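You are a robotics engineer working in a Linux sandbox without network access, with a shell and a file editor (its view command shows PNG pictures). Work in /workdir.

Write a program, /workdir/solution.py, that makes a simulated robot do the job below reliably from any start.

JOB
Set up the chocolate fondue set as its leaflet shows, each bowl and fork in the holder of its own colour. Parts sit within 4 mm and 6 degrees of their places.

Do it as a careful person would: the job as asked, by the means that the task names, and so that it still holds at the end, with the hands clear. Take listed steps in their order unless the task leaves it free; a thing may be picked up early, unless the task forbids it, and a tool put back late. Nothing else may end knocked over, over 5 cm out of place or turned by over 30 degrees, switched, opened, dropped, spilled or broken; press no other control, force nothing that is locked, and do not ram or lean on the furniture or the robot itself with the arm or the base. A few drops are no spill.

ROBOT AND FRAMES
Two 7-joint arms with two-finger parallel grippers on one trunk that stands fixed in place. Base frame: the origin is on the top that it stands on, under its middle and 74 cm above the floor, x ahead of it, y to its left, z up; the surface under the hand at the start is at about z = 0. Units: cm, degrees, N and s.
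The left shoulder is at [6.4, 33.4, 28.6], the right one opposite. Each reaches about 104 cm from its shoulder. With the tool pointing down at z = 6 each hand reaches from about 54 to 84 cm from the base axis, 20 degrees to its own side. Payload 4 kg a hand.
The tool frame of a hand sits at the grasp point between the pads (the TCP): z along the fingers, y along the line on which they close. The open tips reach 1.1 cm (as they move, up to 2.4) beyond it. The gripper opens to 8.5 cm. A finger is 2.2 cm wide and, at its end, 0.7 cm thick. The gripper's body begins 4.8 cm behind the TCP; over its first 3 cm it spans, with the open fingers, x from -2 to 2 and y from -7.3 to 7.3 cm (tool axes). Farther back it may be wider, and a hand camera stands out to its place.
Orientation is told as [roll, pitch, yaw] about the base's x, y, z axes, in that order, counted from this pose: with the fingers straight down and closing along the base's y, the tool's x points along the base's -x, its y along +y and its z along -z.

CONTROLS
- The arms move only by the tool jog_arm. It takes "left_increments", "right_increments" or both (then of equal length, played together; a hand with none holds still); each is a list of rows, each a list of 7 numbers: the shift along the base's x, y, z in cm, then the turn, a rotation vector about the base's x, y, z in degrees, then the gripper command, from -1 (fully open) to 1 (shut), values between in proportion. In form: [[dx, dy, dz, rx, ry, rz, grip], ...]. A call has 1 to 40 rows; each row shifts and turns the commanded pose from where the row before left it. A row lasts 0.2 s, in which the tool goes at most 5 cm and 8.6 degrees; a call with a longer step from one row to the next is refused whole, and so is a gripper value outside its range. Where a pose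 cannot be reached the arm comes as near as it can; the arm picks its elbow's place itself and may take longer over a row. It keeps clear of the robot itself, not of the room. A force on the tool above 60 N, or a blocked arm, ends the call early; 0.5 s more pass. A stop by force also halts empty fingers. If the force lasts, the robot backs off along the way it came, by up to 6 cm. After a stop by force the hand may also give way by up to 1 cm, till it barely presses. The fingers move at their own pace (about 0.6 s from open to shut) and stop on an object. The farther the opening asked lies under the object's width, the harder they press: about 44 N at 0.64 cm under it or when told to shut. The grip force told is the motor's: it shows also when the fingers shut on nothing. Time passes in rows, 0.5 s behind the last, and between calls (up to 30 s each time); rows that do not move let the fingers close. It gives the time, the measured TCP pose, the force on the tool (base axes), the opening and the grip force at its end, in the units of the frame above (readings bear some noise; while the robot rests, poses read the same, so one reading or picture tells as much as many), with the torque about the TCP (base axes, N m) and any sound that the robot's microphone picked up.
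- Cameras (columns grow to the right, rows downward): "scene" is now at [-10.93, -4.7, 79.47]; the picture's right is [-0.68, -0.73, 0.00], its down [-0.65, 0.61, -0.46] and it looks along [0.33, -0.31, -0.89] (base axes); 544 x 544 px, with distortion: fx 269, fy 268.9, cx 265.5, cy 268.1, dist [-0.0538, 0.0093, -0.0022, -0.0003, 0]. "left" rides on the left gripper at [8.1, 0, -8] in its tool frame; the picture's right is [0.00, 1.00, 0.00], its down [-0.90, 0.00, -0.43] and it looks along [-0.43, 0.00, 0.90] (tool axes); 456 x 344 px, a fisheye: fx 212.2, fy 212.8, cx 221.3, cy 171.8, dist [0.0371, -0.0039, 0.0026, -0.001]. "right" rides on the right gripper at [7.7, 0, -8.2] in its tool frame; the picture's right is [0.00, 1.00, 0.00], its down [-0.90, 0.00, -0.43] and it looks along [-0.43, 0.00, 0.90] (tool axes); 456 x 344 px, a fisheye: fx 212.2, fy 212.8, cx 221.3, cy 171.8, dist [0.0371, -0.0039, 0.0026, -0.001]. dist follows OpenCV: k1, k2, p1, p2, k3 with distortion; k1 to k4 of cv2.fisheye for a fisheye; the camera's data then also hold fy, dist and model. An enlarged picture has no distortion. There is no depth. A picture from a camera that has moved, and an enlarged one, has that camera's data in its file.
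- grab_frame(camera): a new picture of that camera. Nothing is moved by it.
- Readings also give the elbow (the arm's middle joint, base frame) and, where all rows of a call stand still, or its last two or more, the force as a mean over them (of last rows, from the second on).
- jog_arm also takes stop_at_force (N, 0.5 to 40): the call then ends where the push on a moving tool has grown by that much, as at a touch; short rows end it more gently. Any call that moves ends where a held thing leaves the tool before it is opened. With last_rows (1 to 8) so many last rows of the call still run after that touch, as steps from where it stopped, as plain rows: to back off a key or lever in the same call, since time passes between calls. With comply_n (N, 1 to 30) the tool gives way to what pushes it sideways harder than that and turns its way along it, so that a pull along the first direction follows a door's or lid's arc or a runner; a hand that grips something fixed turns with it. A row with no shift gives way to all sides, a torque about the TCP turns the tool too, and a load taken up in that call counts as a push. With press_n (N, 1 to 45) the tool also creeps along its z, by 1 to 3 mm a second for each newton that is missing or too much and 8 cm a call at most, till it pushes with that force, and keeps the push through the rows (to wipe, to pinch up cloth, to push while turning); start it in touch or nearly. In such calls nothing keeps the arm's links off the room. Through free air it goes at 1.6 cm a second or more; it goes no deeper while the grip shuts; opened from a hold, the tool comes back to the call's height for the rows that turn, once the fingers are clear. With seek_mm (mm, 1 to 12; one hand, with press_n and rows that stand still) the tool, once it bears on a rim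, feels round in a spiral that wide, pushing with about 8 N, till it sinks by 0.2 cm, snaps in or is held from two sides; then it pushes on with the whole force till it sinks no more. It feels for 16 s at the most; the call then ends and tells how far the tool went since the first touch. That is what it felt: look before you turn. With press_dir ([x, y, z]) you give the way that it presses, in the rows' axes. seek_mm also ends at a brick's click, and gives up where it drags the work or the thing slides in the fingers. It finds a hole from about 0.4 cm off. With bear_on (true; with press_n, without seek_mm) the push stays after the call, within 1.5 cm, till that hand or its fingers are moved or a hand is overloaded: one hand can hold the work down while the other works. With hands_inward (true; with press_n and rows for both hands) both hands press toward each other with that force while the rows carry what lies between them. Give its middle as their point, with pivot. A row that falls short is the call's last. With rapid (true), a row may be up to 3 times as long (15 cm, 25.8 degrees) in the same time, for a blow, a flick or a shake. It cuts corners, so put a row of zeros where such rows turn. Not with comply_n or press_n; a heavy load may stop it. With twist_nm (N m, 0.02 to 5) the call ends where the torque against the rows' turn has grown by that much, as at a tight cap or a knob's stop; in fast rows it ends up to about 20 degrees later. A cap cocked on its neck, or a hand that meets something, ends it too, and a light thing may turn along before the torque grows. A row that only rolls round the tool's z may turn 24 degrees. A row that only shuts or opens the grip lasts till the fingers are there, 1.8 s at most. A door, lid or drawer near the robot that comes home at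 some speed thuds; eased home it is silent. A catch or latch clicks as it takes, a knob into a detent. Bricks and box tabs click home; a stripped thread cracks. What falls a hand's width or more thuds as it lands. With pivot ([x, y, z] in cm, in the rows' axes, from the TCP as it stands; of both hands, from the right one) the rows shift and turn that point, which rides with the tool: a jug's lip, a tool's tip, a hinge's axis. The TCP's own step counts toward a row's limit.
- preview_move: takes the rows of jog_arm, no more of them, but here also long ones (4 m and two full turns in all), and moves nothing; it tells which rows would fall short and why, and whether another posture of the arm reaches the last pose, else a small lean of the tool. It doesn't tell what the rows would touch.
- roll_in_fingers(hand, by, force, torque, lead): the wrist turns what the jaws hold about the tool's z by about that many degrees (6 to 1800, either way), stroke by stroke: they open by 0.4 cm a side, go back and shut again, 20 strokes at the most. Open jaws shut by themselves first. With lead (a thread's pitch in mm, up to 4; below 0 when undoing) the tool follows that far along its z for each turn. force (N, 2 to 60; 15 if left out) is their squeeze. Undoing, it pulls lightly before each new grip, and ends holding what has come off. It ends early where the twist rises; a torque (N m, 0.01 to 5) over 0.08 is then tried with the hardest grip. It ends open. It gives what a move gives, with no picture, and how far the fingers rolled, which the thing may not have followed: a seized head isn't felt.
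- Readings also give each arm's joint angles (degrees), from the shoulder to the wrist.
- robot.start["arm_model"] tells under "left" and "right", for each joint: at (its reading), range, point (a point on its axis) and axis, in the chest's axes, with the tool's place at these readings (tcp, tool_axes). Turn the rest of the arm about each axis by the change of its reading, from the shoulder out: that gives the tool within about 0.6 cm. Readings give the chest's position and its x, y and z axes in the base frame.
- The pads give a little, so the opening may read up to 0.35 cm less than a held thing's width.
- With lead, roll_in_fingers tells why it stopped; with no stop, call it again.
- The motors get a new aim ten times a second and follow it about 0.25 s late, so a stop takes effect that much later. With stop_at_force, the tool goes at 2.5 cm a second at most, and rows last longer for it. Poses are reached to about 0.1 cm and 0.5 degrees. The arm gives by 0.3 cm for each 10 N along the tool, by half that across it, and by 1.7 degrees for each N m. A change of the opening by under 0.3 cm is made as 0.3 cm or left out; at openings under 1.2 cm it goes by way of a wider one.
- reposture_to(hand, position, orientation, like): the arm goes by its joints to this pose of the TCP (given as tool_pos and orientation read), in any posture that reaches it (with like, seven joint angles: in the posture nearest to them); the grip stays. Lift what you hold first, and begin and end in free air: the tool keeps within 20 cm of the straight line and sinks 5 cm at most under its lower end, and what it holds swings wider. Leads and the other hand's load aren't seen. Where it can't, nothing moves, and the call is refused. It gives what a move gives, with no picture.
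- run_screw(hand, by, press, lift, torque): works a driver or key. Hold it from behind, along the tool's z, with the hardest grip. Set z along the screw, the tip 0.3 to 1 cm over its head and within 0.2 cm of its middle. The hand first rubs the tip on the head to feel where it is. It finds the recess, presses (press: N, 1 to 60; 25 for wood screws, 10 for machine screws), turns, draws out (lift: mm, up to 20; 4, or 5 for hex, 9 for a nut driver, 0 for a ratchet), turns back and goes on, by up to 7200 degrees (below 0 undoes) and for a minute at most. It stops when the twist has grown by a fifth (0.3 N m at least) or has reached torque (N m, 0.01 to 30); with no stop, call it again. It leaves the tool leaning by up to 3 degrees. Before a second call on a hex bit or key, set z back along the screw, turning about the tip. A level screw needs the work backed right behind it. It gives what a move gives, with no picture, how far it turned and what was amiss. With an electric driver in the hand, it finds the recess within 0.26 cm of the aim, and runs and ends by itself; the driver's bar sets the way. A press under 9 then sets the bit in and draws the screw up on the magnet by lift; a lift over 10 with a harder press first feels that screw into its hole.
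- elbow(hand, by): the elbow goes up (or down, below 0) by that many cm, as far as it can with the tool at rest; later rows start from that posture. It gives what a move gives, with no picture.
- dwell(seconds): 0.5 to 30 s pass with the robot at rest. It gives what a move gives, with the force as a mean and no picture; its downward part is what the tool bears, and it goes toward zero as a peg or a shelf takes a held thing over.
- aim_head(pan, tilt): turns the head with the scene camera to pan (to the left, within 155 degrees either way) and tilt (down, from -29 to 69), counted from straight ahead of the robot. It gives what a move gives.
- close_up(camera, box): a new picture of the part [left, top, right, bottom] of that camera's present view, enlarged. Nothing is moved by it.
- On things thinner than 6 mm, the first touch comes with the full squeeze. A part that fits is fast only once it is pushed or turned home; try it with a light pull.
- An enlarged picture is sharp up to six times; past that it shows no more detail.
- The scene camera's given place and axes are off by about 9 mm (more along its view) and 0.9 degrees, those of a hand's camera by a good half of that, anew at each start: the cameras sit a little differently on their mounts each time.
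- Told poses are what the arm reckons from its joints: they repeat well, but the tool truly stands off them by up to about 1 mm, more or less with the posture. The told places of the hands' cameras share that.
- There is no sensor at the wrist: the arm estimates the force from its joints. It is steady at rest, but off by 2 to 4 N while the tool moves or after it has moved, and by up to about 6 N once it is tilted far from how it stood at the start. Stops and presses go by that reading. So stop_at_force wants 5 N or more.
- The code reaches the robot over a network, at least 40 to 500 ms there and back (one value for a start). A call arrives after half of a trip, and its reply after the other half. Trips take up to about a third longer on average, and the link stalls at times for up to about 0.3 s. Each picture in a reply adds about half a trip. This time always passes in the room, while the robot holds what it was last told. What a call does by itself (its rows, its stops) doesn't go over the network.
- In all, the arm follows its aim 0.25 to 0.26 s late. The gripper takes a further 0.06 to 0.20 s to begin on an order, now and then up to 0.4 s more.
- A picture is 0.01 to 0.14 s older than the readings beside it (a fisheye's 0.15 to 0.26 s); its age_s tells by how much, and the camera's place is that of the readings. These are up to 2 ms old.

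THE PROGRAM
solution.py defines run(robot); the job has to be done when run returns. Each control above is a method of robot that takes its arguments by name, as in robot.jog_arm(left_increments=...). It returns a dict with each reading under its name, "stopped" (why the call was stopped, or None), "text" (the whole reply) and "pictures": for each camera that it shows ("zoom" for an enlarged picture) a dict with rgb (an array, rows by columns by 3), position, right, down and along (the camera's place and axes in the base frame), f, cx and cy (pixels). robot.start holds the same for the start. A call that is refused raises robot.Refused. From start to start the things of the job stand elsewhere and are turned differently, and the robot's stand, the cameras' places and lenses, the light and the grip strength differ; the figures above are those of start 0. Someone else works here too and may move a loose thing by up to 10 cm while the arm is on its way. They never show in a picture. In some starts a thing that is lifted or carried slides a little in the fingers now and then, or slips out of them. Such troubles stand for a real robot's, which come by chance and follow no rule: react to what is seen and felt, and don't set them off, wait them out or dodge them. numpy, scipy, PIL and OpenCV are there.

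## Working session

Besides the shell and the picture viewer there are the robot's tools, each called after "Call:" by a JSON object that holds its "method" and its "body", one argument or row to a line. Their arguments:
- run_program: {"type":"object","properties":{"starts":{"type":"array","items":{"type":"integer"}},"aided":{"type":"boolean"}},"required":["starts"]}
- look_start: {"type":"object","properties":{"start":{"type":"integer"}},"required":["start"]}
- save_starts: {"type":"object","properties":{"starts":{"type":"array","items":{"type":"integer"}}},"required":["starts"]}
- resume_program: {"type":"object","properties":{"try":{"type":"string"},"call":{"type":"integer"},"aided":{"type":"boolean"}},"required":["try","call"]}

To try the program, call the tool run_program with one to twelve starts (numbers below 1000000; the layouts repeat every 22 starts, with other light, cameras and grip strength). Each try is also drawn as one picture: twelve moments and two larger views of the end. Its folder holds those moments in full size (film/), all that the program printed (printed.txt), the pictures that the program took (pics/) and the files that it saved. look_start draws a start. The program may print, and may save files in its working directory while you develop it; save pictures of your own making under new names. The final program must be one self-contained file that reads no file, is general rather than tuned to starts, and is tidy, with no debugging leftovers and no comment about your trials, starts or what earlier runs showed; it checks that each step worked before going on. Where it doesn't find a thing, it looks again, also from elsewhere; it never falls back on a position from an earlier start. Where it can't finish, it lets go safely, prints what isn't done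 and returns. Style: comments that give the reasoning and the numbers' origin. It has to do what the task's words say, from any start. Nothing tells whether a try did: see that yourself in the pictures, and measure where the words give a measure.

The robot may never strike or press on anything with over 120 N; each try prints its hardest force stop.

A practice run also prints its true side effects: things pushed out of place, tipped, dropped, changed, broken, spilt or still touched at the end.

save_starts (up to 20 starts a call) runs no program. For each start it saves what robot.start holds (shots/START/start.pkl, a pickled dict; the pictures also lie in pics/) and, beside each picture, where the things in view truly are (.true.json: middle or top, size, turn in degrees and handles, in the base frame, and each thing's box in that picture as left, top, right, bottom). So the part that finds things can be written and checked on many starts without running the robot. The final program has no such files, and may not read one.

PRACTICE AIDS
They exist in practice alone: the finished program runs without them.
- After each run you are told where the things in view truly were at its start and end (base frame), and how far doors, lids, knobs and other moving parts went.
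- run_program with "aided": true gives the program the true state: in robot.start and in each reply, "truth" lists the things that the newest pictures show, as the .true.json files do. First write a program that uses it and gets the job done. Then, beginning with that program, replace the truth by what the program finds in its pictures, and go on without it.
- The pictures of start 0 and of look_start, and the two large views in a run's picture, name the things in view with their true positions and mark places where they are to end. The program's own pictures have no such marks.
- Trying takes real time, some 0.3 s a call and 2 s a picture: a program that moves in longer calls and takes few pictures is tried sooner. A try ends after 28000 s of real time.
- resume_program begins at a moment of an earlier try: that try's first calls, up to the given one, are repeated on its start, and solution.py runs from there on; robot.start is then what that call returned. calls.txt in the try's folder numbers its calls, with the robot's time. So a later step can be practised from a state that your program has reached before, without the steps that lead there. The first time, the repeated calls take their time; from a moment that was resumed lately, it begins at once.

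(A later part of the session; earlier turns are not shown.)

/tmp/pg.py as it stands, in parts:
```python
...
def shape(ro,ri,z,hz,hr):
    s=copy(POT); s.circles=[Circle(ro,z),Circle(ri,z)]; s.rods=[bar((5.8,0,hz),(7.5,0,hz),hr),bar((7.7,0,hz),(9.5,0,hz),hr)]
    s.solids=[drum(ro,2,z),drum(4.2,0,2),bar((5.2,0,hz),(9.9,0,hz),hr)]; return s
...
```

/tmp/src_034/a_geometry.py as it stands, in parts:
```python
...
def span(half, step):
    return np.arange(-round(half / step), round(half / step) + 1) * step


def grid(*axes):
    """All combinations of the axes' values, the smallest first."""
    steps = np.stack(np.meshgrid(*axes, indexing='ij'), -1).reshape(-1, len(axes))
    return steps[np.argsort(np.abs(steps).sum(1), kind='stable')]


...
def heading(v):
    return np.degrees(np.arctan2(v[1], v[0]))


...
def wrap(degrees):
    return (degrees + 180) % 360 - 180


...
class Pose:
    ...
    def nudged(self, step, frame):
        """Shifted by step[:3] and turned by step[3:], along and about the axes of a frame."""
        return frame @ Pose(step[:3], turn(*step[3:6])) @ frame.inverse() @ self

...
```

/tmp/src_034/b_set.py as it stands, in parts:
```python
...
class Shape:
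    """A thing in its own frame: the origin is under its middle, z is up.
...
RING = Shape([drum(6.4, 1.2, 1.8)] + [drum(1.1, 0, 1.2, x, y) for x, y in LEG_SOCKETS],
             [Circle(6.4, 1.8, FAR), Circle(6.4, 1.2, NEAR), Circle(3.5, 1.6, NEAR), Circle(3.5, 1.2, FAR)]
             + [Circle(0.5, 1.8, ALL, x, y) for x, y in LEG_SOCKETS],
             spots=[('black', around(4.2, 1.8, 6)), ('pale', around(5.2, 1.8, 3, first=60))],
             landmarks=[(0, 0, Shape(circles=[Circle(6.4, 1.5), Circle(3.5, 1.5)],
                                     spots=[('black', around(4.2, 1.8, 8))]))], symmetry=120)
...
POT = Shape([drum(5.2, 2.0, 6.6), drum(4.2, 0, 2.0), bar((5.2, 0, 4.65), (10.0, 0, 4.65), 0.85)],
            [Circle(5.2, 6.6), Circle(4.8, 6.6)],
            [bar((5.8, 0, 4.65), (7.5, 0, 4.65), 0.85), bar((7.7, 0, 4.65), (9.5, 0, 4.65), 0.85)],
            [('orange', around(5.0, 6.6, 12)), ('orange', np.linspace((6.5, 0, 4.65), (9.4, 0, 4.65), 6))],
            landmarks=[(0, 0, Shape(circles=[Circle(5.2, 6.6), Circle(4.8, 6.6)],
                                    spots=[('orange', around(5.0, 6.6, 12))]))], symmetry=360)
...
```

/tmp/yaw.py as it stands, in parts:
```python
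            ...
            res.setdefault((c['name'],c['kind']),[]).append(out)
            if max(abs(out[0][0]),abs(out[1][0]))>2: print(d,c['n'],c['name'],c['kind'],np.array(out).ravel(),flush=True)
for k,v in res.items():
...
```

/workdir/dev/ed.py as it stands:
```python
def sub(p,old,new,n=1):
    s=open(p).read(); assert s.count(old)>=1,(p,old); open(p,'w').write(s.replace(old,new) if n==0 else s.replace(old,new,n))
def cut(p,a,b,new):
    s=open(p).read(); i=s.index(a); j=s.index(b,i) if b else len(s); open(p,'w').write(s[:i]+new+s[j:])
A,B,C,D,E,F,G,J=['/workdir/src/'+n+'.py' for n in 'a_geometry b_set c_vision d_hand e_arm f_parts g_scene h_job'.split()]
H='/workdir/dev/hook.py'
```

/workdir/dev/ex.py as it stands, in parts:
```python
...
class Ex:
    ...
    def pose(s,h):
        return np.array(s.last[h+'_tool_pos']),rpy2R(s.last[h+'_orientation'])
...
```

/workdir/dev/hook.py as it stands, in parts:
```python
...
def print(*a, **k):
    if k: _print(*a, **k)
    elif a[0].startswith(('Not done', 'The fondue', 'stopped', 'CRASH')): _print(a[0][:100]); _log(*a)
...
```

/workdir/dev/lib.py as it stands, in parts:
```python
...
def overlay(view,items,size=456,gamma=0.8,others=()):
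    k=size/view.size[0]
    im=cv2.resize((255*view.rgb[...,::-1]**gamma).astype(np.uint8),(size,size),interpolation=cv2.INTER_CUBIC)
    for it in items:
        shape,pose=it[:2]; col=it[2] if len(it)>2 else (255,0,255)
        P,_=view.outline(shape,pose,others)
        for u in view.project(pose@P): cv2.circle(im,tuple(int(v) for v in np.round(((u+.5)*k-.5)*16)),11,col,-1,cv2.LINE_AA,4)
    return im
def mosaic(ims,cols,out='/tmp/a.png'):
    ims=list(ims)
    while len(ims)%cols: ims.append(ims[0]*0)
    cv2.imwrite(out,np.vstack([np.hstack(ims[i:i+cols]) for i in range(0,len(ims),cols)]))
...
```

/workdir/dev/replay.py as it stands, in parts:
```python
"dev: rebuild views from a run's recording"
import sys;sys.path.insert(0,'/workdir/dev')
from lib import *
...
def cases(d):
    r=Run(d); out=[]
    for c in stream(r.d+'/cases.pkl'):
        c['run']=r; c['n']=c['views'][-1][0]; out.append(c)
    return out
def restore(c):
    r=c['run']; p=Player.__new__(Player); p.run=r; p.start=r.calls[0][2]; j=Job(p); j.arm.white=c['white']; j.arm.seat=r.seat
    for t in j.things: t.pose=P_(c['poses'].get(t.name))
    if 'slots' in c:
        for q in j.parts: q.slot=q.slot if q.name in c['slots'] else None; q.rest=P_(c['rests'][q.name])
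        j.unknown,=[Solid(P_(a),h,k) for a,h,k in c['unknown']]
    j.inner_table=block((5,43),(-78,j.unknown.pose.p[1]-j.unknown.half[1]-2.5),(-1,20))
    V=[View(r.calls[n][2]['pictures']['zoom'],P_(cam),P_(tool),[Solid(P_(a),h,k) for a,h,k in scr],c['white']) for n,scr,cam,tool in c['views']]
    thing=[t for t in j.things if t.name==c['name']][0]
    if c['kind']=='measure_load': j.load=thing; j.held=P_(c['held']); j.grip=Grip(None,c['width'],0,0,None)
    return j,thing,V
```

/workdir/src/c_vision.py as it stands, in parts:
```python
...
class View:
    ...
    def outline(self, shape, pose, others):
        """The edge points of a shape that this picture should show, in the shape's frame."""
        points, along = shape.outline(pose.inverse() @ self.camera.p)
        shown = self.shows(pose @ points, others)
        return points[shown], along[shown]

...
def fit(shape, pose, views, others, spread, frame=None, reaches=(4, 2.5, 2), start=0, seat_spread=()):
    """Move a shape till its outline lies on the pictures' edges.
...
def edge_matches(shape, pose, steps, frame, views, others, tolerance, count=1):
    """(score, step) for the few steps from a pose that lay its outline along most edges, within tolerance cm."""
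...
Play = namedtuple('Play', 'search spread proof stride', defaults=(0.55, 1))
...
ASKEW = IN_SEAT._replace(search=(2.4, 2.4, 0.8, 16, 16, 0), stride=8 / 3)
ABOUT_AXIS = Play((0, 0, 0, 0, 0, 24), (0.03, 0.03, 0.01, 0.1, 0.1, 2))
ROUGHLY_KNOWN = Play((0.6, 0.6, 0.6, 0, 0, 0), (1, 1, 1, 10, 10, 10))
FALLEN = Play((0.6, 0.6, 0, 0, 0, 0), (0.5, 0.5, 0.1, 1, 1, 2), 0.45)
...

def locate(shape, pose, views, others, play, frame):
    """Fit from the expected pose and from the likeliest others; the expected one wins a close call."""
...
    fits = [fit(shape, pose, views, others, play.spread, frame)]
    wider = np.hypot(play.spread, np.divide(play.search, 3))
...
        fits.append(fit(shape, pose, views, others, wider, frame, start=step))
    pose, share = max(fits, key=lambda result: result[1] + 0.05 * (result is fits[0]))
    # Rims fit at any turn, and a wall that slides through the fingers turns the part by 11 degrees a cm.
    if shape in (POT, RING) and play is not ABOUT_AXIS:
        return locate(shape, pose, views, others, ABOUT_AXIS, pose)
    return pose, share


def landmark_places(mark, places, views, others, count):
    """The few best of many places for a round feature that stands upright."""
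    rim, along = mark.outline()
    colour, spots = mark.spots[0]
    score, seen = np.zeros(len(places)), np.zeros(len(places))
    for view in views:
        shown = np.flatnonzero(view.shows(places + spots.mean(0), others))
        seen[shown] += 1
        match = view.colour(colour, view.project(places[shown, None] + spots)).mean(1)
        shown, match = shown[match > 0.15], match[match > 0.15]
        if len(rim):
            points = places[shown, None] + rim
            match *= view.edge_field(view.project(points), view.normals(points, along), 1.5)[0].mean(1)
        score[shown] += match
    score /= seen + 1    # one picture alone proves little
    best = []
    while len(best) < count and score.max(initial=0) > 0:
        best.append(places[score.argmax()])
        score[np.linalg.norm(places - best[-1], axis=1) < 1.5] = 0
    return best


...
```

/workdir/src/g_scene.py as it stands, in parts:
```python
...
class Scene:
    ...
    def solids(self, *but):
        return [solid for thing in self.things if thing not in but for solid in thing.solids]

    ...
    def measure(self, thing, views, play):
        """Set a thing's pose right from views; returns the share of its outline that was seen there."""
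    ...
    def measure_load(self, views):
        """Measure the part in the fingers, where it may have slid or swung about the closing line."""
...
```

```bash
cd /workdir; cat > /tmp/yaw2.py <<'EOF'
import sys;sys.path.insert(0,'/workdir/dev')
from replay import *
ims=[]
for d,n in (('025_start19',320),('025_start19',339),('028_start34',266),('033_start59',399)):
    c=[c for c in cases(d) if c['name']=='pot' and c['n']==n and c['kind'].startswith('measure')][0]
    j,part,V=restore(c)
    sh=j.measure_load(V) if c['kind']=='measure_load' else j.measure(part,V,Play(*c['args'][0]))
    p=part.pose; O=j.solids(part)
    print(d,n,len(V),'%.2f'%sh)
    ys=np.arange(-10,10.1,1)
    print(' edge',np.array([edge_matches(POT,p,np.array([[0,0,0,0,0,y]]),p,V,O,0.12)[0][0] for y in ys]))
    for sc,st in edge_matches(POT,p,grid([0],[0],[0],[0],[0],span(24,2.0)),p,V,O,0.12,4):
        q,s=fit(POT,p,V,O,np.hypot(ABOUT_AXIS.spread,np.divide(ABOUT_AXIS.search,3)),p,start=st)
        print('  start',st[5],'->%.1f'%wrap(heading(q.R[:,0])-heading(p.R[:,0])),'%.2f'%s)
    ims.append(overlay(V[-1],[(POT,p)],size=560,others=O))
mosaic(ims,2)
EOF
python3 /tmp/yaw2.py
```

```text
025_start19 320 2 0.85
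 edge [0.48 0.46 0.45 0.45 0.49 0.53 0.51 0.46 0.46 0.47 0.48 0.48 0.48 0.47 0.46 0.46 0.46 0.46 0.44 0.44 0.44]
  start -4.0 ->-4.7 0.84
  start -12.0 ->-11.9 0.82
  start 2.0 ->1.8 0.81
  start -16.0 ->-15.8 0.80
025_start19 339 1 0.82
 edge [0.41 0.42 0.46 0.5  0.48 0.45 0.43 0.44 0.44 0.45 0.44 0.42 0.41 0.41 0.43 0.44 0.44 0.43 0.42 0.42 0.41]
  start -6.0 ->-6.1 0.86
  start -2.0 ->-1.7 0.83
  start 6.0 ->5.8 0.84
  start -14.0 ->-14.0 0.81
028_start34 266 1 0.92
 edge [0.46 0.47 0.46 0.45 0.45 0.45 0.49 0.51 0.48 0.46 0.45 0.46 0.47 0.48 0.49 0.49 0.49 0.49 0.48 0.48 0.48]
  start 22.0 ->12.1 0.97
  start 14.0 ->8.9 0.95
  start 6.0 ->6.2 0.94
  start -4.0 ->-3.5 0.93
033_start59 399 1 0.86
 edge [0.47 0.47 0.5  0.51 0.51 0.51 0.52 0.54 0.56 0.57 0.58 0.58 0.57 0.53 0.57 0.63 0.59 0.55 0.53 0.53 0.54]
  start 6.0 ->4.8 0.88
  start 0.0 ->-0.1 0.86
  start 18.0 ->18.7 0.80
  start 22.0 ->22.5 0.83
```

View /tmp/a.png

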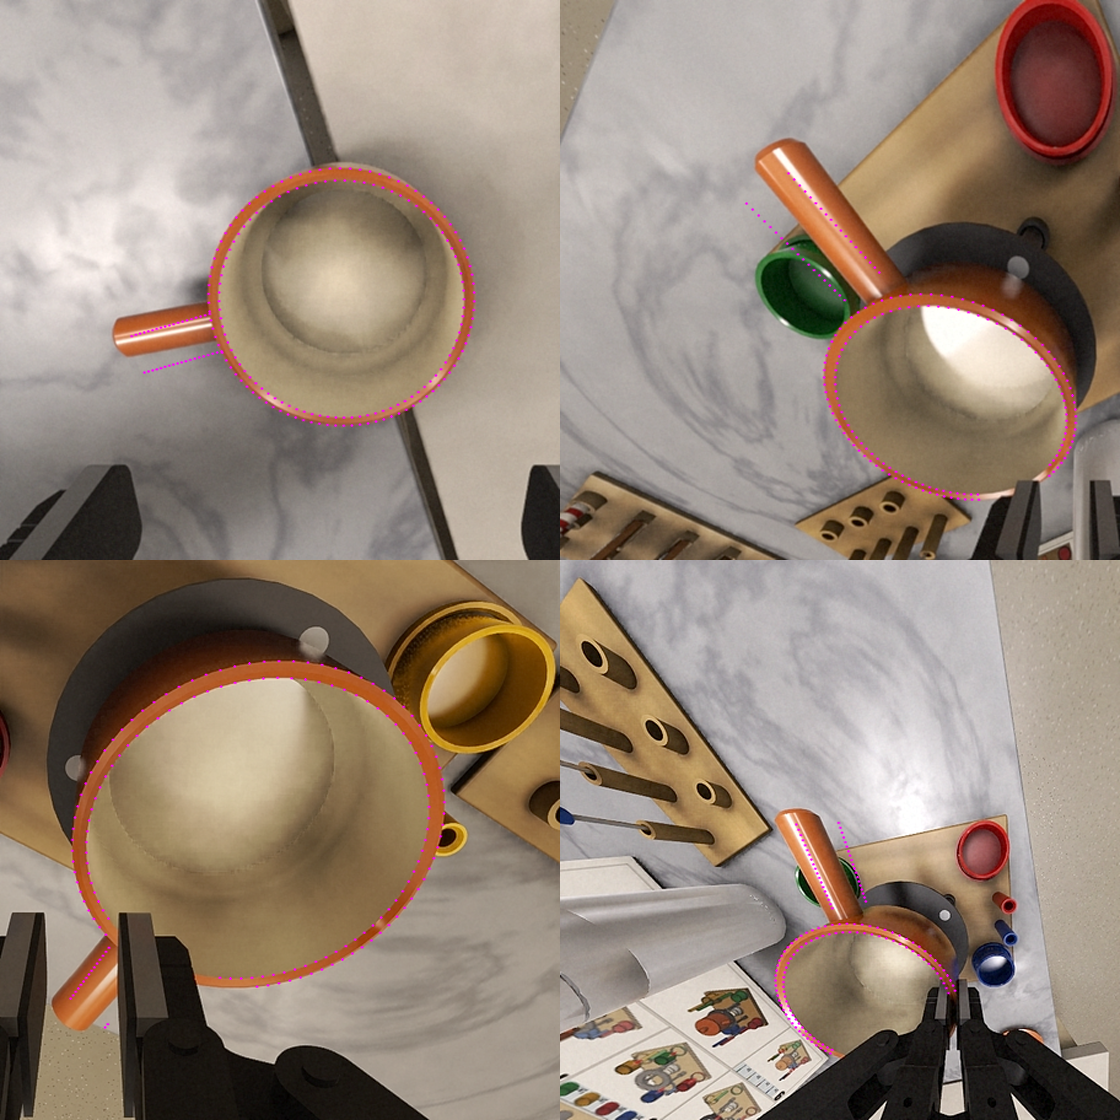

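```bash
cd /workdir; python3 - <<'EOF'
import sys; sys.path.insert(0,'dev')
from ed import *
sub(C,'''ABOUT_AXIS = Play((0, 0, 0, 0, 0, 24), (0.03, 0.03, 0.01, 0.1, 0.1, 2))
''','')
cut(C,'''    # Rims fit at any turn''','''

def landmark_places''','''    if shape in (POT, RING):
        return fit(shape, best_turned(shape, pose, views, others), views, others, play.spread, frame)
    return pose, share
''')
sub(C,'''def locate(''','''def best_turned(shape, pose, views, others):
    """Rims fit at any turn about the axis, so only the handle or the dots count here.

    A wall that slides through the fingers turns its part by 11 degrees a cm.
    """
    marks = Shape(shape.solids, [circle for circle in shape.circles if circle.x or circle.y], shape.rods)
    turns = grid([0], [0], [0], [0], [0], span(24, 0.5))
    (score, step), = edge_matches(marks, pose, turns, pose, views, others, 0.12)
    (unturned, _), = edge_matches(marks, pose, turns[:1], pose, views, others, 0.12)
    return pose.nudged(step, pose) if score > unturned + 0.05 else pose


def locate(''')
EOF
python3 - <<'EOF'
s=open('/tmp/yaw.py').read()
s=s.replace("            if max(abs","""            if c['kind']=='measure_load' and c['name']=='pot':
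                j,part,V=restore(c); j.measure_load(V); M=Shape(POT.solids,[],POT.rods)
                print('   vis %.2f %.2f %d'%(j.held.R[0,0],j.held.R[1,0]*np.sign(j.held.p[1]),len(V[0].outline(M,part.pose,j.solids(part))[0])),end=';')
            if max(abs""").replace("print(d,c['n']","print('\\n',d,c['n']")
open('/tmp/yaw.py','w').write(s)
EOF
(python3 /tmp/yaw.py 0 > /tmp/y0.txt 2>&1 & python3 /tmp/yaw.py 1 > /tmp/y1.txt 2>&1; wait); cat /tmp/y0.txt /tmp/y1.txt | sed 's/   vis//g'
```

```text
 0.98 -0.20 38; 0.94 -0.34 38; 0.97 0.16 38; -0.86 -0.50 3;
 026_start28 263 pot measure_load [-0.46  0.12  0.87  8.89  0.38  0.9 ]
 0.96 0.15 38; 0.98 -0.19 38; 1.00 -0.01 38; 0.87 -0.50 38; 0.50 0.85 38; 0.98 -0.17 38; 0.87 -0.50 38; 0.91 0.33 38; 0.98 -0.18 38; 0.35 0.94 33; 0.91 0.35 38; 0.99 -0.17 38; 0.98 0.22 38; 1.00 0.02 38; 0.97 0.17 38; 0.97 -0.22 38; 0.98 -0.22 38; 0.86 -0.51 38; 0.93 0.13 38;('pot ring', 'measure') 96 median [0.17 0.09 0.76 0.16 0.09 0.76] max [0.59 0.19 0.86 0.59 0.19 0.85]
('pot ring', 'measure_load') 22 median [0.27 0.08 0.78 0.26 0.09 0.78] max [0.67 0.16 0.9  0.71 0.17 0.91]
('pot', 'measure') 93 median [0.25 0.11 0.92 0.22 0.11 0.92] max [1.46 0.24 1.   0.86 0.24 1.  ]
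('pot', 'measure_load') 23 median [0.4  0.11 0.85 0.36 0.11 0.85] max [0.96 0.21 0.96 8.89 0.38 0.96]
 -0.87 0.50 0;
 025_start19 320 pot measure [5.2  0.2  0.83 0.44 0.08 0.88]

 025_start19 323 pot measure [6.17 0.27 0.82 0.18 0.04 0.97]

 025_start19 327 pot measure [ 7.47  0.37  0.75 -0.12  0.1   0.93]

 025_start19 327 pot measure [7.42 0.32 0.77 0.16 0.06 0.93]
 0.87 0.43 38;
 025_start19 332 pot measure_load [ 5.82  0.35  0.73 -0.21  0.15  0.89]

 025_start19 339 pot measure [ 6.84  0.29  0.83 -0.24  0.12  0.89]
 0.87 -0.50 38; 0.91 0.35 38; 0.94 -0.34 38; 0.97 -0.22 38; 0.35 0.94 34; -0.86 -0.50 7;
 028_start34 266 pot measure [ 3.22  0.19  0.92 -0.3   0.16  0.93]
 0.94 -0.34 38; 1.00 -0.01 38; 0.97 0.16 38; 0.98 -0.17 38; 0.94 -0.35 38; 0.35 0.94 34; 1.00 -0.00 38; 0.92 0.17 38; -0.87 -0.50 3; 0.94 -0.34 38; 0.98 0.22 38;
 033_start59 399 pot measure_load [-4.21  0.16  0.83  0.14  0.01  0.89]

 033_start59 406 pot measure [-5.1   0.22  0.82 -0.7   0.1   0.91]
 0.48 0.86 38; 1.00 0.01 38;('pot ring', 'measure') 93 median [0.25 0.08 0.79 0.26 0.08 0.79] max [0.61 0.18 0.92 0.61 0.18 0.91]
('pot ring', 'measure_load') 34 median [0.37 0.1  0.71 0.36 0.11 0.71] max [0.8  0.22 0.93 0.79 0.2  0.93]
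('pot', 'measure') 92 median [0.32 0.1  0.94 0.3  0.1  0.94] max [7.47 0.37 1.   0.97 0.24 1.  ]
('pot', 'measure_load') 21 median [0.42 0.15 0.86 0.37 0.13 0.87] max [5.82 0.35 0.94 1.04 0.24 0.96]
```

```bash
cd /workdir; ls; wc -l src/*.py; cat mk.sh; grep -n "best_turned" -n src/*.py; cat /tmp/yaw.py
```

```text
__pycache__
dev
mk.sh
pics
runs
shots
solution.py
src
start0
  185 src/a_geometry.py
  155 src/b_set.py
  358 src/c_vision.py
   69 src/d_hand.py
  251 src/e_arm.py
  131 src/f_parts.py
  258 src/g_scene.py
  383 src/h_job.py
 1790 total
#!/bin/sh
cd /workdir; cat src/[a-z]_*.py > solution.py
[ "$1" = final ] || { echo "_FORCE = '$1'"; cat dev/hook.py; } >> solution.py
python3 -m py_compile solution.py && wc -l solution.py
src/c_vision.py:241:def best_turned(shape, pose, views, others):
src/c_vision.py:262:        return fit(shape, best_turned(shape, pose, views, others), views, others, play.spread, frame)
import sys;sys.path.insert(0,'/workdir/dev')
from replay import *
import lib
S=lib.sol
def run(c,on):
    j,part,V=restore(c)
    keep=S.POT,S.RING
    if not on: S.POT=S.RING=None
    try:
        if c['kind']=='measure_load': sh=j.measure_load(V)
        else: sh=j.measure(part,V,Play(*c['args'][0]))
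    finally: S.POT,S.RING=keep
    return part.pose,sh
res={}
for d in sorted(glob.glob('/workdir/runs/02[5-8]_*')+glob.glob('/workdir/runs/03*'))[int(sys.argv[1])::2]:
    d=d.split('/')[-1]
    try: cs=cases(d)
    except Exception: continue
    for c in cs:
        if c['name'] in('pot','pot ring') and c['kind'] in('measure','measure_load') and 'slots' in c and c['views']:
            t=c['run'].truth(c['n'],{'pot':'fondue pot'}.get(c['name'],c['name']))
            if not t or t[0]['tilt']>8: continue
            t=t[0]; out=[]
            if c['kind']=='measure' and (not c['args'] or len(c['args'][0])<3): continue
            for on in (0,1):
                p,sh=run(c,on); step=360 if c['name']=='pot' else 120
                mid=p@np.array([2.35 if step==360 else 0,0,t['size'][2]/2])
                out.append((wrap((heading(p.R[:,0])-t['yaw']+90)*360/step)*step/360,np.linalg.norm((mid-t['centre'])[:2]),sh))
            if out[0][2]<0.4 and out[1][2]<0.4: continue
            res.setdefault((c['name'],c['kind']),[]).append(out)
            if c['kind']=='measure_load' and c['name']=='pot':
                j,part,V=restore(c); j.measure_load(V); M=Shape(POT.solids,[],POT.rods)
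                print('   vis %.2f %.2f %d'%(j.held.R[0,0],j.held.R[1,0]*np.sign(j.held.p[1]),len(V[0].outline(M,part.pose,j.solids(part))[0])),end=';')
            if max(abs(out[0][0]),abs(out[1][0]))>2: print('\n',d,c['n'],c['name'],c['kind'],np.array(out).ravel(),flush=True)
for k,v in res.items():
    v=np.abs(np.array(v)); print(k,len(v),'median',np.median(v,0).ravel(),'max',v.max(0).ravel())
```

```bash
cd /workdir; cat src/c_vision.py
```

```text
# ------------------------------------------------------------------------------------------ seeing

# Hue, half width of the hue and least saturation, measured with the grey table top taken as white.
HUES = {'red': (4, 14, 0.4), 'orange': (23, 12, 0.35), 'yellow': (41, 14, 0.5),
        'green': (112, 55, 0.25), 'blue': (230, 35, 0.3)}
# Least brightness of things without a colour, the table top being 1.
GREYS = {'plain': 0.2, 'pale': 0.7, 'cream': 1.05}


class View:
    """One undistorted picture, with the poses of camera and tool, and the solids that block it."""

    def __init__(self, picture, camera, tool, screens, white):
        self.camera, self.tool, self.white, self.maps = camera, tool, white, {}
        self.f, self.centre = picture['f'], np.array([picture['cx'], picture['cy']])
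        self.rgb = np.asarray(picture['rgb'], np.float32) / 255
        self.size = np.array(self.rgb.shape[1::-1])
        # The root lifts edges between dark things to the level of those between bright ones.
        self.smooth = cv2.GaussianBlur(np.sqrt(self.rgb), (0, 0), 0.7)
        self.free_depth = self.enlarged(self.depths(screens).min(0))

    def depths(self, solids):
        """How far ahead each solid begins, for every third pixel."""
        pixels = np.dstack(np.meshgrid(*(np.arange(1, n, 3) for n in self.size)))
        ends = self.camera @ np.dstack([(pixels - self.centre) / self.f, np.ones(pixels.shape[:2])])
        return np.array([solid.entry(self.camera.p, ends) for solid in solids])

    def enlarged(self, image):
        return cv2.resize(image, tuple(self.size), interpolation=cv2.INTER_NEAREST)

    def among(self, solids, colour):
        """A copy for a quick search: the solids block it, and the colour counts less on those that have it."""
        view, depths, match = copy(self), self.depths(solids), 0
        labels = self.enlarged(np.where(np.isinf(depths.min(0)), 0, 1 + depths.argmin(0)).astype(np.uint8))
        for purer in (0, 0.22):    # wood passes for yellow, but its saturation is that much lower
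            share = self.colour_map(colour, purer)
            own = np.bincount(labels.ravel(), share.ravel()) / (np.bincount(labels.ravel()) + 1)
            match = np.maximum(match, share - 1.5 * cv2.dilate(own[labels] * (labels > 0), np.ones((7, 7))))
        view.maps = {**self.maps, colour: match}
        view.free_depth = np.minimum(self.free_depth, self.enlarged(depths.min(0)))
        return view

    def slender(self, colour):
        """A copy in which the colour counts as far as it stands out from the 5 cm round it, as a rod's does."""
        view, share = copy(self), np.maximum(self.maps[colour], 0).astype(np.float32)
        view.maps = {colour: share - cv2.blur(share, (int(5 * self.f / self.camera.p[2]) | 1,) * 2)}
        return view

    def project(self, points, camera=None):
        camera = camera or self.camera
        local = (points - camera.p) @ camera.R
        return local[..., :2] / np.maximum(local[..., 2:], 1e-3) * self.f + self.centre

    def normals(self, points, along):
        x, y = np.moveaxis(unit(self.project(points + 0.01 * along) - self.project(points)), -1, 0)
        return np.stack([-y, x], -1)

    def sample(self, image, pixels):
        x, y = np.moveaxis(np.clip(np.rint(pixels), 0, self.size - 1).astype(int), -1, 0)
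        return image[y, x]

    def scale(self, points):
        """Pixels to a cm at the points."""
        return self.f / np.linalg.norm(points.reshape(-1, 3).mean(0) - self.camera.p)

    def shows(self, points, solids=()):
        pixels = self.project(points)
        shown = ((pixels > 4) & (pixels < self.size - 5)).all(-1)
        shown &= (points - self.camera.p) @ self.camera.axis < self.sample(self.free_depth, pixels)
        for solid in solids:
            shown[shown] = solid.entry(self.camera.p, points[shown]) > 1
        return shown

    def outline(self, shape, pose, others):
        """The edge points of a shape that this picture should show, in the shape's frame."""
        points, along = shape.outline(pose.inverse() @ self.camera.p)
        shown = self.shows(pose @ points, others)
        return points[shown], along[shown]

    def edge_field(self, pixels, normals, blur):
        """How strongly edges there have the given normal (1 at best, -1 across it), and any normal."""
        if blur not in self.maps:
            dx, dy = (cv2.Sobel(self.smooth, cv2.CV_32F, i, 1 - i, scale=1 / 8) for i in (1, 0))
            # With the angle doubled, light-to-dark and dark-to-light add up while grain cancels.
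            doubled = np.dstack([(dx * dx - dy * dy).sum(2), (2 * dx * dy).sum(2)])
            power = (dx * dx + dy * dy).sum(2, keepdims=True)
            self.maps[blur] = cv2.GaussianBlur(doubled / (power + 0.03 ** 2), (0, 0), blur)
        x, y = np.moveaxis(normals, -1, 0)
        a, b = np.moveaxis(self.sample(self.maps[blur], pixels), -1, 0)
        return a * (x * x - y * y) + b * 2 * x * y, np.hypot(a, b)

    def colour_map(self, name, purer=0):
        """From 0 to 1, how well each pixel has the colour."""
        hue, saturation, value = cv2.split(cv2.cvtColor(self.rgb / self.white, cv2.COLOR_RGB2HSV))
        if name in HUES:
            middle, width, least = HUES[name]
            return ramp(np.abs(wrap(hue - middle)), width, width / 2) * ramp(saturation - least - purer, -0.15, 0.1)
        if name in GREYS:
            return ramp(value, GREYS[name], GREYS[name] + 0.2) * ramp(saturation, 0.35, 0.25)
        return ramp(value, 0.6, 0.45) * ramp(value * saturation, 0.2, 0.1)

    def colour(self, name, pixels):
        if name not in self.maps:
            self.maps[name] = self.colour_map(name)
        return self.sample(self.maps[name], pixels)

    def nearest_edges(self, points, along, reach):
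        """For each point the clearest edge of its direction within reach pixels, and if there is one."""
        pixels, normals = self.project(points), self.normals(points, along)
        steps = np.arange(-reach - 1, reach + 1.01, 0.5)
        profile = 0
        for side in (-1, 0, 1):
            line = (pixels + side * normals[:, ::-1] * (1, -1))[:, None] + normals[:, None] * steps[:, None]
            profile += cv2.remap(self.smooth, line.astype(np.float32), None, cv2.INTER_CUBIC,
                                 borderMode=cv2.BORDER_REPLICATE) / 3
        slope = np.linalg.norm(profile[:, 2:] - profile[:, :-2], axis=2)
        before, here, after = slope[:, :-2], slope[:, 1:-1], slope[:, 2:]
        steps = steps[2:-2]
        aligned, strength = self.edge_field(line[:, 2:-2], normals[:, None], 1.0)
        peak = (here >= after) & (here > before) & (here > 0.02) & (aligned > 0.7 * strength)
        merit = np.where(peak, np.sqrt(here) * np.exp(-0.5 * (steps / (0.6 * reach)) ** 2), 0)
        best = np.arange(len(points)), merit.argmax(1)
        offset = steps[best[1]] + 0.25 * (before - after)[best] / ((before - 2 * here + after)[best] - 1e-9)
        return pixels + normals * offset[:, None], normals, merit[best] > 0


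def fit(shape, pose, views, others, spread, frame=None, reaches=(4, 2.5, 2), start=0, seat_spread=()):
    """Move a shape till its outline lies on the pictures' edges.

    spread: how far it may be off, as three shifts and three turns in the frame's axes; start: a
    first guess at these. With seat_spread the camera's seat on the hand is fitted too, and the
    views are set right.
    Returns the pose and the share of the outline that lies on an edge.
    """
    frame = frame or Pose(pose.p)
    # A dark rod looks up to a pixel thinner on each side, which would pass for distance. So
    # the last unknowns are how much each of a thin shape's rods seems to swell.
    girths = [rod.half[0] for rod in shape.rods if shape.solids[0].half[0] < 1]
    spread = np.r_[spread, seat_spread, np.ones(len(girths))]
    cameras = [view.camera for view in views]

    def placed(x):
        seat = Pose(x[6:9], turn(*x[9:12])) if seat_spread else Pose()
        return pose.nudged(x, frame), [camera @ seat for camera in cameras]

    def misses(x):
        now, eyes = placed(x)
        swells = x[len(x) - len(girths):]
        return np.concatenate([[]] + [
            (((views[i].project(now @ points, eyes[i]) - found) * normals).sum(1) + sides @ swells) / grain
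            for i, points, found, normals, sides, grain in matches])

    x = np.zeros(len(spread))
    x[:6] = start
    for reach in reaches:
        now, matches, count = placed(x)[0], [], 0
        for i, view in enumerate(views):
            points, along = view.outline(shape, now, others)
            if len(points):
                # The shapes are true to about 0.4 mm; in near views that is more than a pixel.
                grain = max(1, 0.04 * view.scale(now @ points))
                found, normals, good = view.nearest_edges(now @ points, along @ now.R.T, reach * grain)
                sides = abs(along[:, 2:]) * np.isclose(np.hypot(points[:, :1], points[:, 1:2]), girths)
                matches.append((i, points[good], found[good], normals[good], sides[good], grain))
                count += len(points)
        for _ in range(4):
            miss = misses(x)
            slopes = np.stack([(misses(x + 1e-3 * e) - miss) / 1e-3 for e in np.eye(len(x))], 1)
            # Cauchy weights shut out foreign edges.
            weighted = slopes.T / (1 + (miss / max(0.5, reach / 5)) ** 2)
            x = x - np.linalg.solve(weighted @ slopes + np.diag(spread ** -2.0), weighted @ miss + x / spread ** 2)
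        for view, camera in zip(views, placed(x)[1]):
            view.camera = camera
    return placed(x)[0], (np.abs(misses(x)) < 1).sum() / max(count, 30)


def colour_match(shape, poses, views, others):
    """For each pose, from 0 to 1, how well the shape's spots have their colours."""
    shares = []
    for colour, spots in shape.spots:
        points = np.array([pose @ spots for pose in poses])
        shown = np.array([view.shows(points, others) for view in views])
        totals = (np.array([view.colour(colour, view.project(points)) for view in views]) * shown).sum(2)
        # Glare bleaches a thing in some views, so the best view counts as much as all together.
        best = (totals / np.maximum(shown.sum(2), 0.6 * len(spots))).max(0)
        shares.append((best + totals.sum(0) / np.maximum(shown.sum((0, 2)), 2)) / 2)
    return np.mean(shares, 0)


def is_bare(places, views):
    """Whether each place on the table shows its grey in one view or another."""
    return np.max([view.colour('plain', view.project(places)) * view.shows(places) for view in views], 0).min() > 0.5


def edge_matches(shape, pose, steps, frame, views, others, tolerance, count=1):
    """(score, step) for the few steps from a pose that lay its outline along most edges, within tolerance cm."""
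    moves = frame.R @ Rotation.from_rotvec(steps[:, 3:], degrees=True).as_matrix() @ frame.R.T
    turns = (moves @ pose.R).transpose(0, 2, 1).astype(np.float32)
    places = (frame @ steps[:, :3] + moves @ (pose.p - frame.p))[:, None].astype(np.float32)
    total, weight = np.zeros(len(steps)), 20    # a few points alone prove little
    for view in views:
        points, along = shape.outline(pose.inverse() @ view.camera.p)
        free = np.ones(len(points), bool)
        for solid in others:
            free &= solid.entry(view.camera.p, pose @ points) > 1
        keep = np.flatnonzero(free)[::1 + free.sum() // 120]
        if len(keep):
            points, along = points[keep] @ turns + places, along[keep] @ turns
            blur = np.ceil(0.5 * tolerance * view.scale(points[0]))
            aligned, _ = view.edge_field(view.project(points), view.normals(points, along), blur)
            # A hidden point counts as a middling one, so that no pose wins by showing more of itself.
            shown = view.shows(points)
            total += np.where(shown, aligned, aligned[shown].mean() if shown.any() else 0).sum(1)
            weight += len(keep) * shown.any()
    corners, best = shape.solids[0].skin(50) @ turns + places, []
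    while len(best) < count and total.max() > -np.inf:
        best.append((total.max() / weight, steps[total.argmax()]))
        total[np.linalg.norm(corners - corners[total.argmax()], axis=2).max(1) < 2.5 * tolerance] = -np.inf
    return best


# Glare and like colours can wipe out half of a thing's outline, and a third of it can fall on
# foreign edges by chance. The share that counts as seen lies between.
SEEN = 0.4
# How a thing may differ from its expected pose, in three shifts and three turns: how far it is
# searched for and how far a fit may move it from there; the share of its outline that proves it;
# and the search's stride, in steps of 0.15 cm and 2 degrees.
Play = namedtuple('Play', 'search spread proof stride', defaults=(0.55, 1))
ON_TABLE = Play((0.9, 0.9, 0, 0, 0, 6), (1, 1, 0.1, 0.1, 0.1, 5))
IN_RACK = Play((1.2, 1.2, 0, 4, 4, 0), (1, 1, 0.05, 2, 2, 1))
IN_FINGERS = Play((0.6, 0, 1.2, 0, 10, 0), (0.07, 0.05, 0.07, 0.7, 2, 1))
# Seen from the side, a fork's swing about the closing line shows less than blur does, so it is left as taken.
BROADSIDE = Play((0, 0, 1.2, 0, 0, 0), (0.01, 0.05, 0.1, 0.7, 0.01, 1))
IN_SEAT = Play((0.75, 0.75, 0, 4, 4, 0), (0.3, 0.3, 0.1, 2, 2, 3))
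ASKEW = IN_SEAT._replace(search=(2.4, 2.4, 0.8, 16, 16, 0), stride=8 / 3)
ROUGHLY_KNOWN = Play((0.6, 0.6, 0.6, 0, 0, 0), (1, 1, 1, 10, 10, 10))
FALLEN = Play((0.6, 0.6, 0, 0, 0, 0), (0.5, 0.5, 0.1, 1, 1, 2), 0.45)
LYING_FLAT = FALLEN._replace(spread=(0.5, 0.5, 0.005, 0.02, 0.02, 2))


def best_turned(shape, pose, views, others):
    """Rims fit at any turn about the axis, so only the handle or the dots count here.

    A wall that slides through the fingers turns its part by 11 degrees a cm.
    """
    marks = Shape(shape.solids, [circle for circle in shape.circles if circle.x or circle.y], shape.rods)
    turns = grid([0], [0], [0], [0], [0], span(24, 0.5))
    (score, step), = edge_matches(marks, pose, turns, pose, views, others, 0.12)
    (unturned, _), = edge_matches(marks, pose, turns[:1], pose, views, others, 0.12)
    return pose.nudged(step, pose) if score > unturned + 0.05 else pose


def locate(shape, pose, views, others, play, frame):
    """Fit from the expected pose and from the likeliest others; the expected one wins a close call."""
    steps = grid(*(span(half, play.stride * step) for half, step in zip(play.search, (0.15,) * 3 + (2.0,) * 3)))
    fits = [fit(shape, pose, views, others, play.spread, frame)]
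    wider = np.hypot(play.spread, np.divide(play.search, 3))
    for _, step in edge_matches(shape, pose, steps, frame, views, others, 0.12 * play.stride, 4):
        fits.append(fit(shape, pose, views, others, wider, frame, start=step))
    pose, share = max(fits, key=lambda result: result[1] + 0.05 * (result is fits[0]))
    if shape in (POT, RING):
        return fit(shape, best_turned(shape, pose, views, others), views, others, play.spread, frame)
    return pose, share


def landmark_places(mark, places, views, others, count):
    """The few best of many places for a round feature that stands upright."""
    rim, along = mark.outline()
    colour, spots = mark.spots[0]
    score, seen = np.zeros(len(places)), np.zeros(len(places))
    for view in views:
        shown = np.flatnonzero(view.shows(places + spots.mean(0), others))
        seen[shown] += 1
        match = view.colour(colour, view.project(places[shown, None] + spots)).mean(1)
        shown, match = shown[match > 0.15], match[match > 0.15]
        if len(rim):
            points = places[shown, None] + rim
            match *= view.edge_field(view.project(points), view.normals(points, along), 1.5)[0].mean(1)
        score[shown] += match
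    score /= seen + 1    # one picture alone proves little
    best = []
    while len(best) < count and score.max(initial=0) > 0:
        best.append(places[score.argmax()])
        score[np.linalg.norm(places - best[-1], axis=1) < 1.5] = 0
    return best


UPRIGHT = (1, 1, 0.002, 0.002, 0.002, 5)    # the spread of a fit that keeps a thing flat on the table


def search(shape, places, views, others):
    """Candidates (merit, pose) for an upright thing, the best first."""
    found = []
    for x, y, mark in shape.landmarks:
        for place in landmark_places(mark, places, views, others, 2 if len(shape.landmarks) > 1 else 5):
            yaws = np.arange(0, shape.symmetry or 1, 2.0)
            poses = [Pose(place) @ spun(yaw) @ Pose((-x, -y, 0)) for yaw in yaws]
            matches = colour_match(shape, poses, views, others)
            if matches.max() > 0.2:
                turns = wrap(yaws[matches > 0.75 * matches.max()] - yaws[matches.argmax()])
                steps = grid(span(0.6, 0.2), span(0.6, 0.2), [0], [0], [0], turns)
                pose = poses[matches.argmax()]
                (_, step), = edge_matches(shape, pose, steps, Pose(place), views, others, 0.2)
                pose, edges = fit(shape, pose.nudged(step, Pose(place)), views, others, UPRIGHT)
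                found.append((edges * colour_match(shape, [pose], views, others)[0], pose))
    return sorted(found, key=lambda candidate: -candidate[0])


ATTITUDES = [turn(z=azimuth) @ turn(y=tilt) for tilt in range(0, 181, 18)
             for azimuth in np.linspace(0, 360, max(1, round(20 * np.sin(np.radians(tilt)))), endpoint=False)]


def fit_fallen(shape, pose, views, others):
    """(merit, pose) from a rough pose, in views that see only past the other things (see View.among)."""
    middle = pose @ shape.solids[0].pose.p
    # The attitudes lie 18 degrees apart, so a rod's ends may at first be 0.8 cm off.
    reaches = [max(3, cm * min(25, views[0].scale(middle))) for cm in (0.8, 0.5, 0.3)] + [2.5, 2]
    pose, edges = fit(shape, pose, views, [], ROUGHLY_KNOWN.spread, Pose(middle), reaches)
    skin = pose @ np.vstack([solid.skin(1.5) for solid in shape.solids])
    if skin[:, 2].min() < -0.6 or min(skin[:, 2].min(), *gaps(skin, others, 1)) > 0.8:    # it has to rest on something
        return 0, pose
    # The run of the edges tells a fork's shaft from a vein in the table top.
    (run, _), = edge_matches(shape, pose, np.zeros((1, 6)), pose, views, [], 0.25)
    # A short fall seldom turns a thing over, which decides where both ends look alike.
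    odds = 1 + 0.15 * pose.axis[2]
    return odds * edges * run * colour_match(shape, [pose], views, [])[0], pose


def search_fallen(shape, middles, views, others, guesses=()):
    """Candidates (merit, pose) for a thing that may lie any way round, the best first."""
    body, colour = shape.solids[0], shape.spots[0][0]
    radius, _, length = body.half
    skin = np.vstack([solid.skin(1.5) for solid in shape.solids])
    views = [view.among(others, colour) for view in views]
    found = [fit_fallen(shape, guess, views, others) for guess in guesses]
    mark, marked, slack = shape.landmarks[0][2], views, 0
    if length > radius:    # a rod is sought as a patch of its colour, anywhere along it
        mark, slack = Shape(spots=[(colour, around(0.3, body.pose.p[2], 4))]), length - radius
        marked = [view.slender(colour) for view in views]
    steps = grid(*[span(0.6, 0.3)] * 3, [0], [0], [0])
    count = 10 if colour == 'black' else 5    # shadows are black too
    for place in landmark_places(mark, middles - body.pose.p, marked, [], count):
        middle = place + body.pose.p
        nearest = sorted(views, key=lambda view: -view.scale(middle) * view.shows(middle[None])[0])[:4]
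        poses = [Pose(middle, R) @ Pose(along * UP) @ body.pose.inverse()
                 for R, along in product(ATTITUDES, span(slack, 0.8))]
        poses = [pose for pose in poses if (pose @ skin)[:, 2].min() > -2]
        colours, rough = colour_match(shape, poses, nearest, []), []
        for pose in compress(poses, colours >= (0.85 if slack else 0.6) * colours.max()):
            (score, step), = edge_matches(shape, pose, steps, pose, nearest, [], 0.3)
            rough.append((score, pose.nudged(step, pose)))
        poses = [pose for _, pose in sorted(rough, key=lambda candidate: -candidate[0])[:3]]
        for pose in poses + [poses[0] @ body.pose @ Pose(R=turn(x=180)) @ body.pose.inverse()]:
            turned = [pose @ spun(yaw) for yaw in range(0, shape.symmetry or 1, 3)]
            found.append(fit_fallen(shape, turned[colour_match(shape, turned, nearest, []).argmax()], nearest, others))
    return sorted(found, key=lambda candidate: -candidate[0])
```

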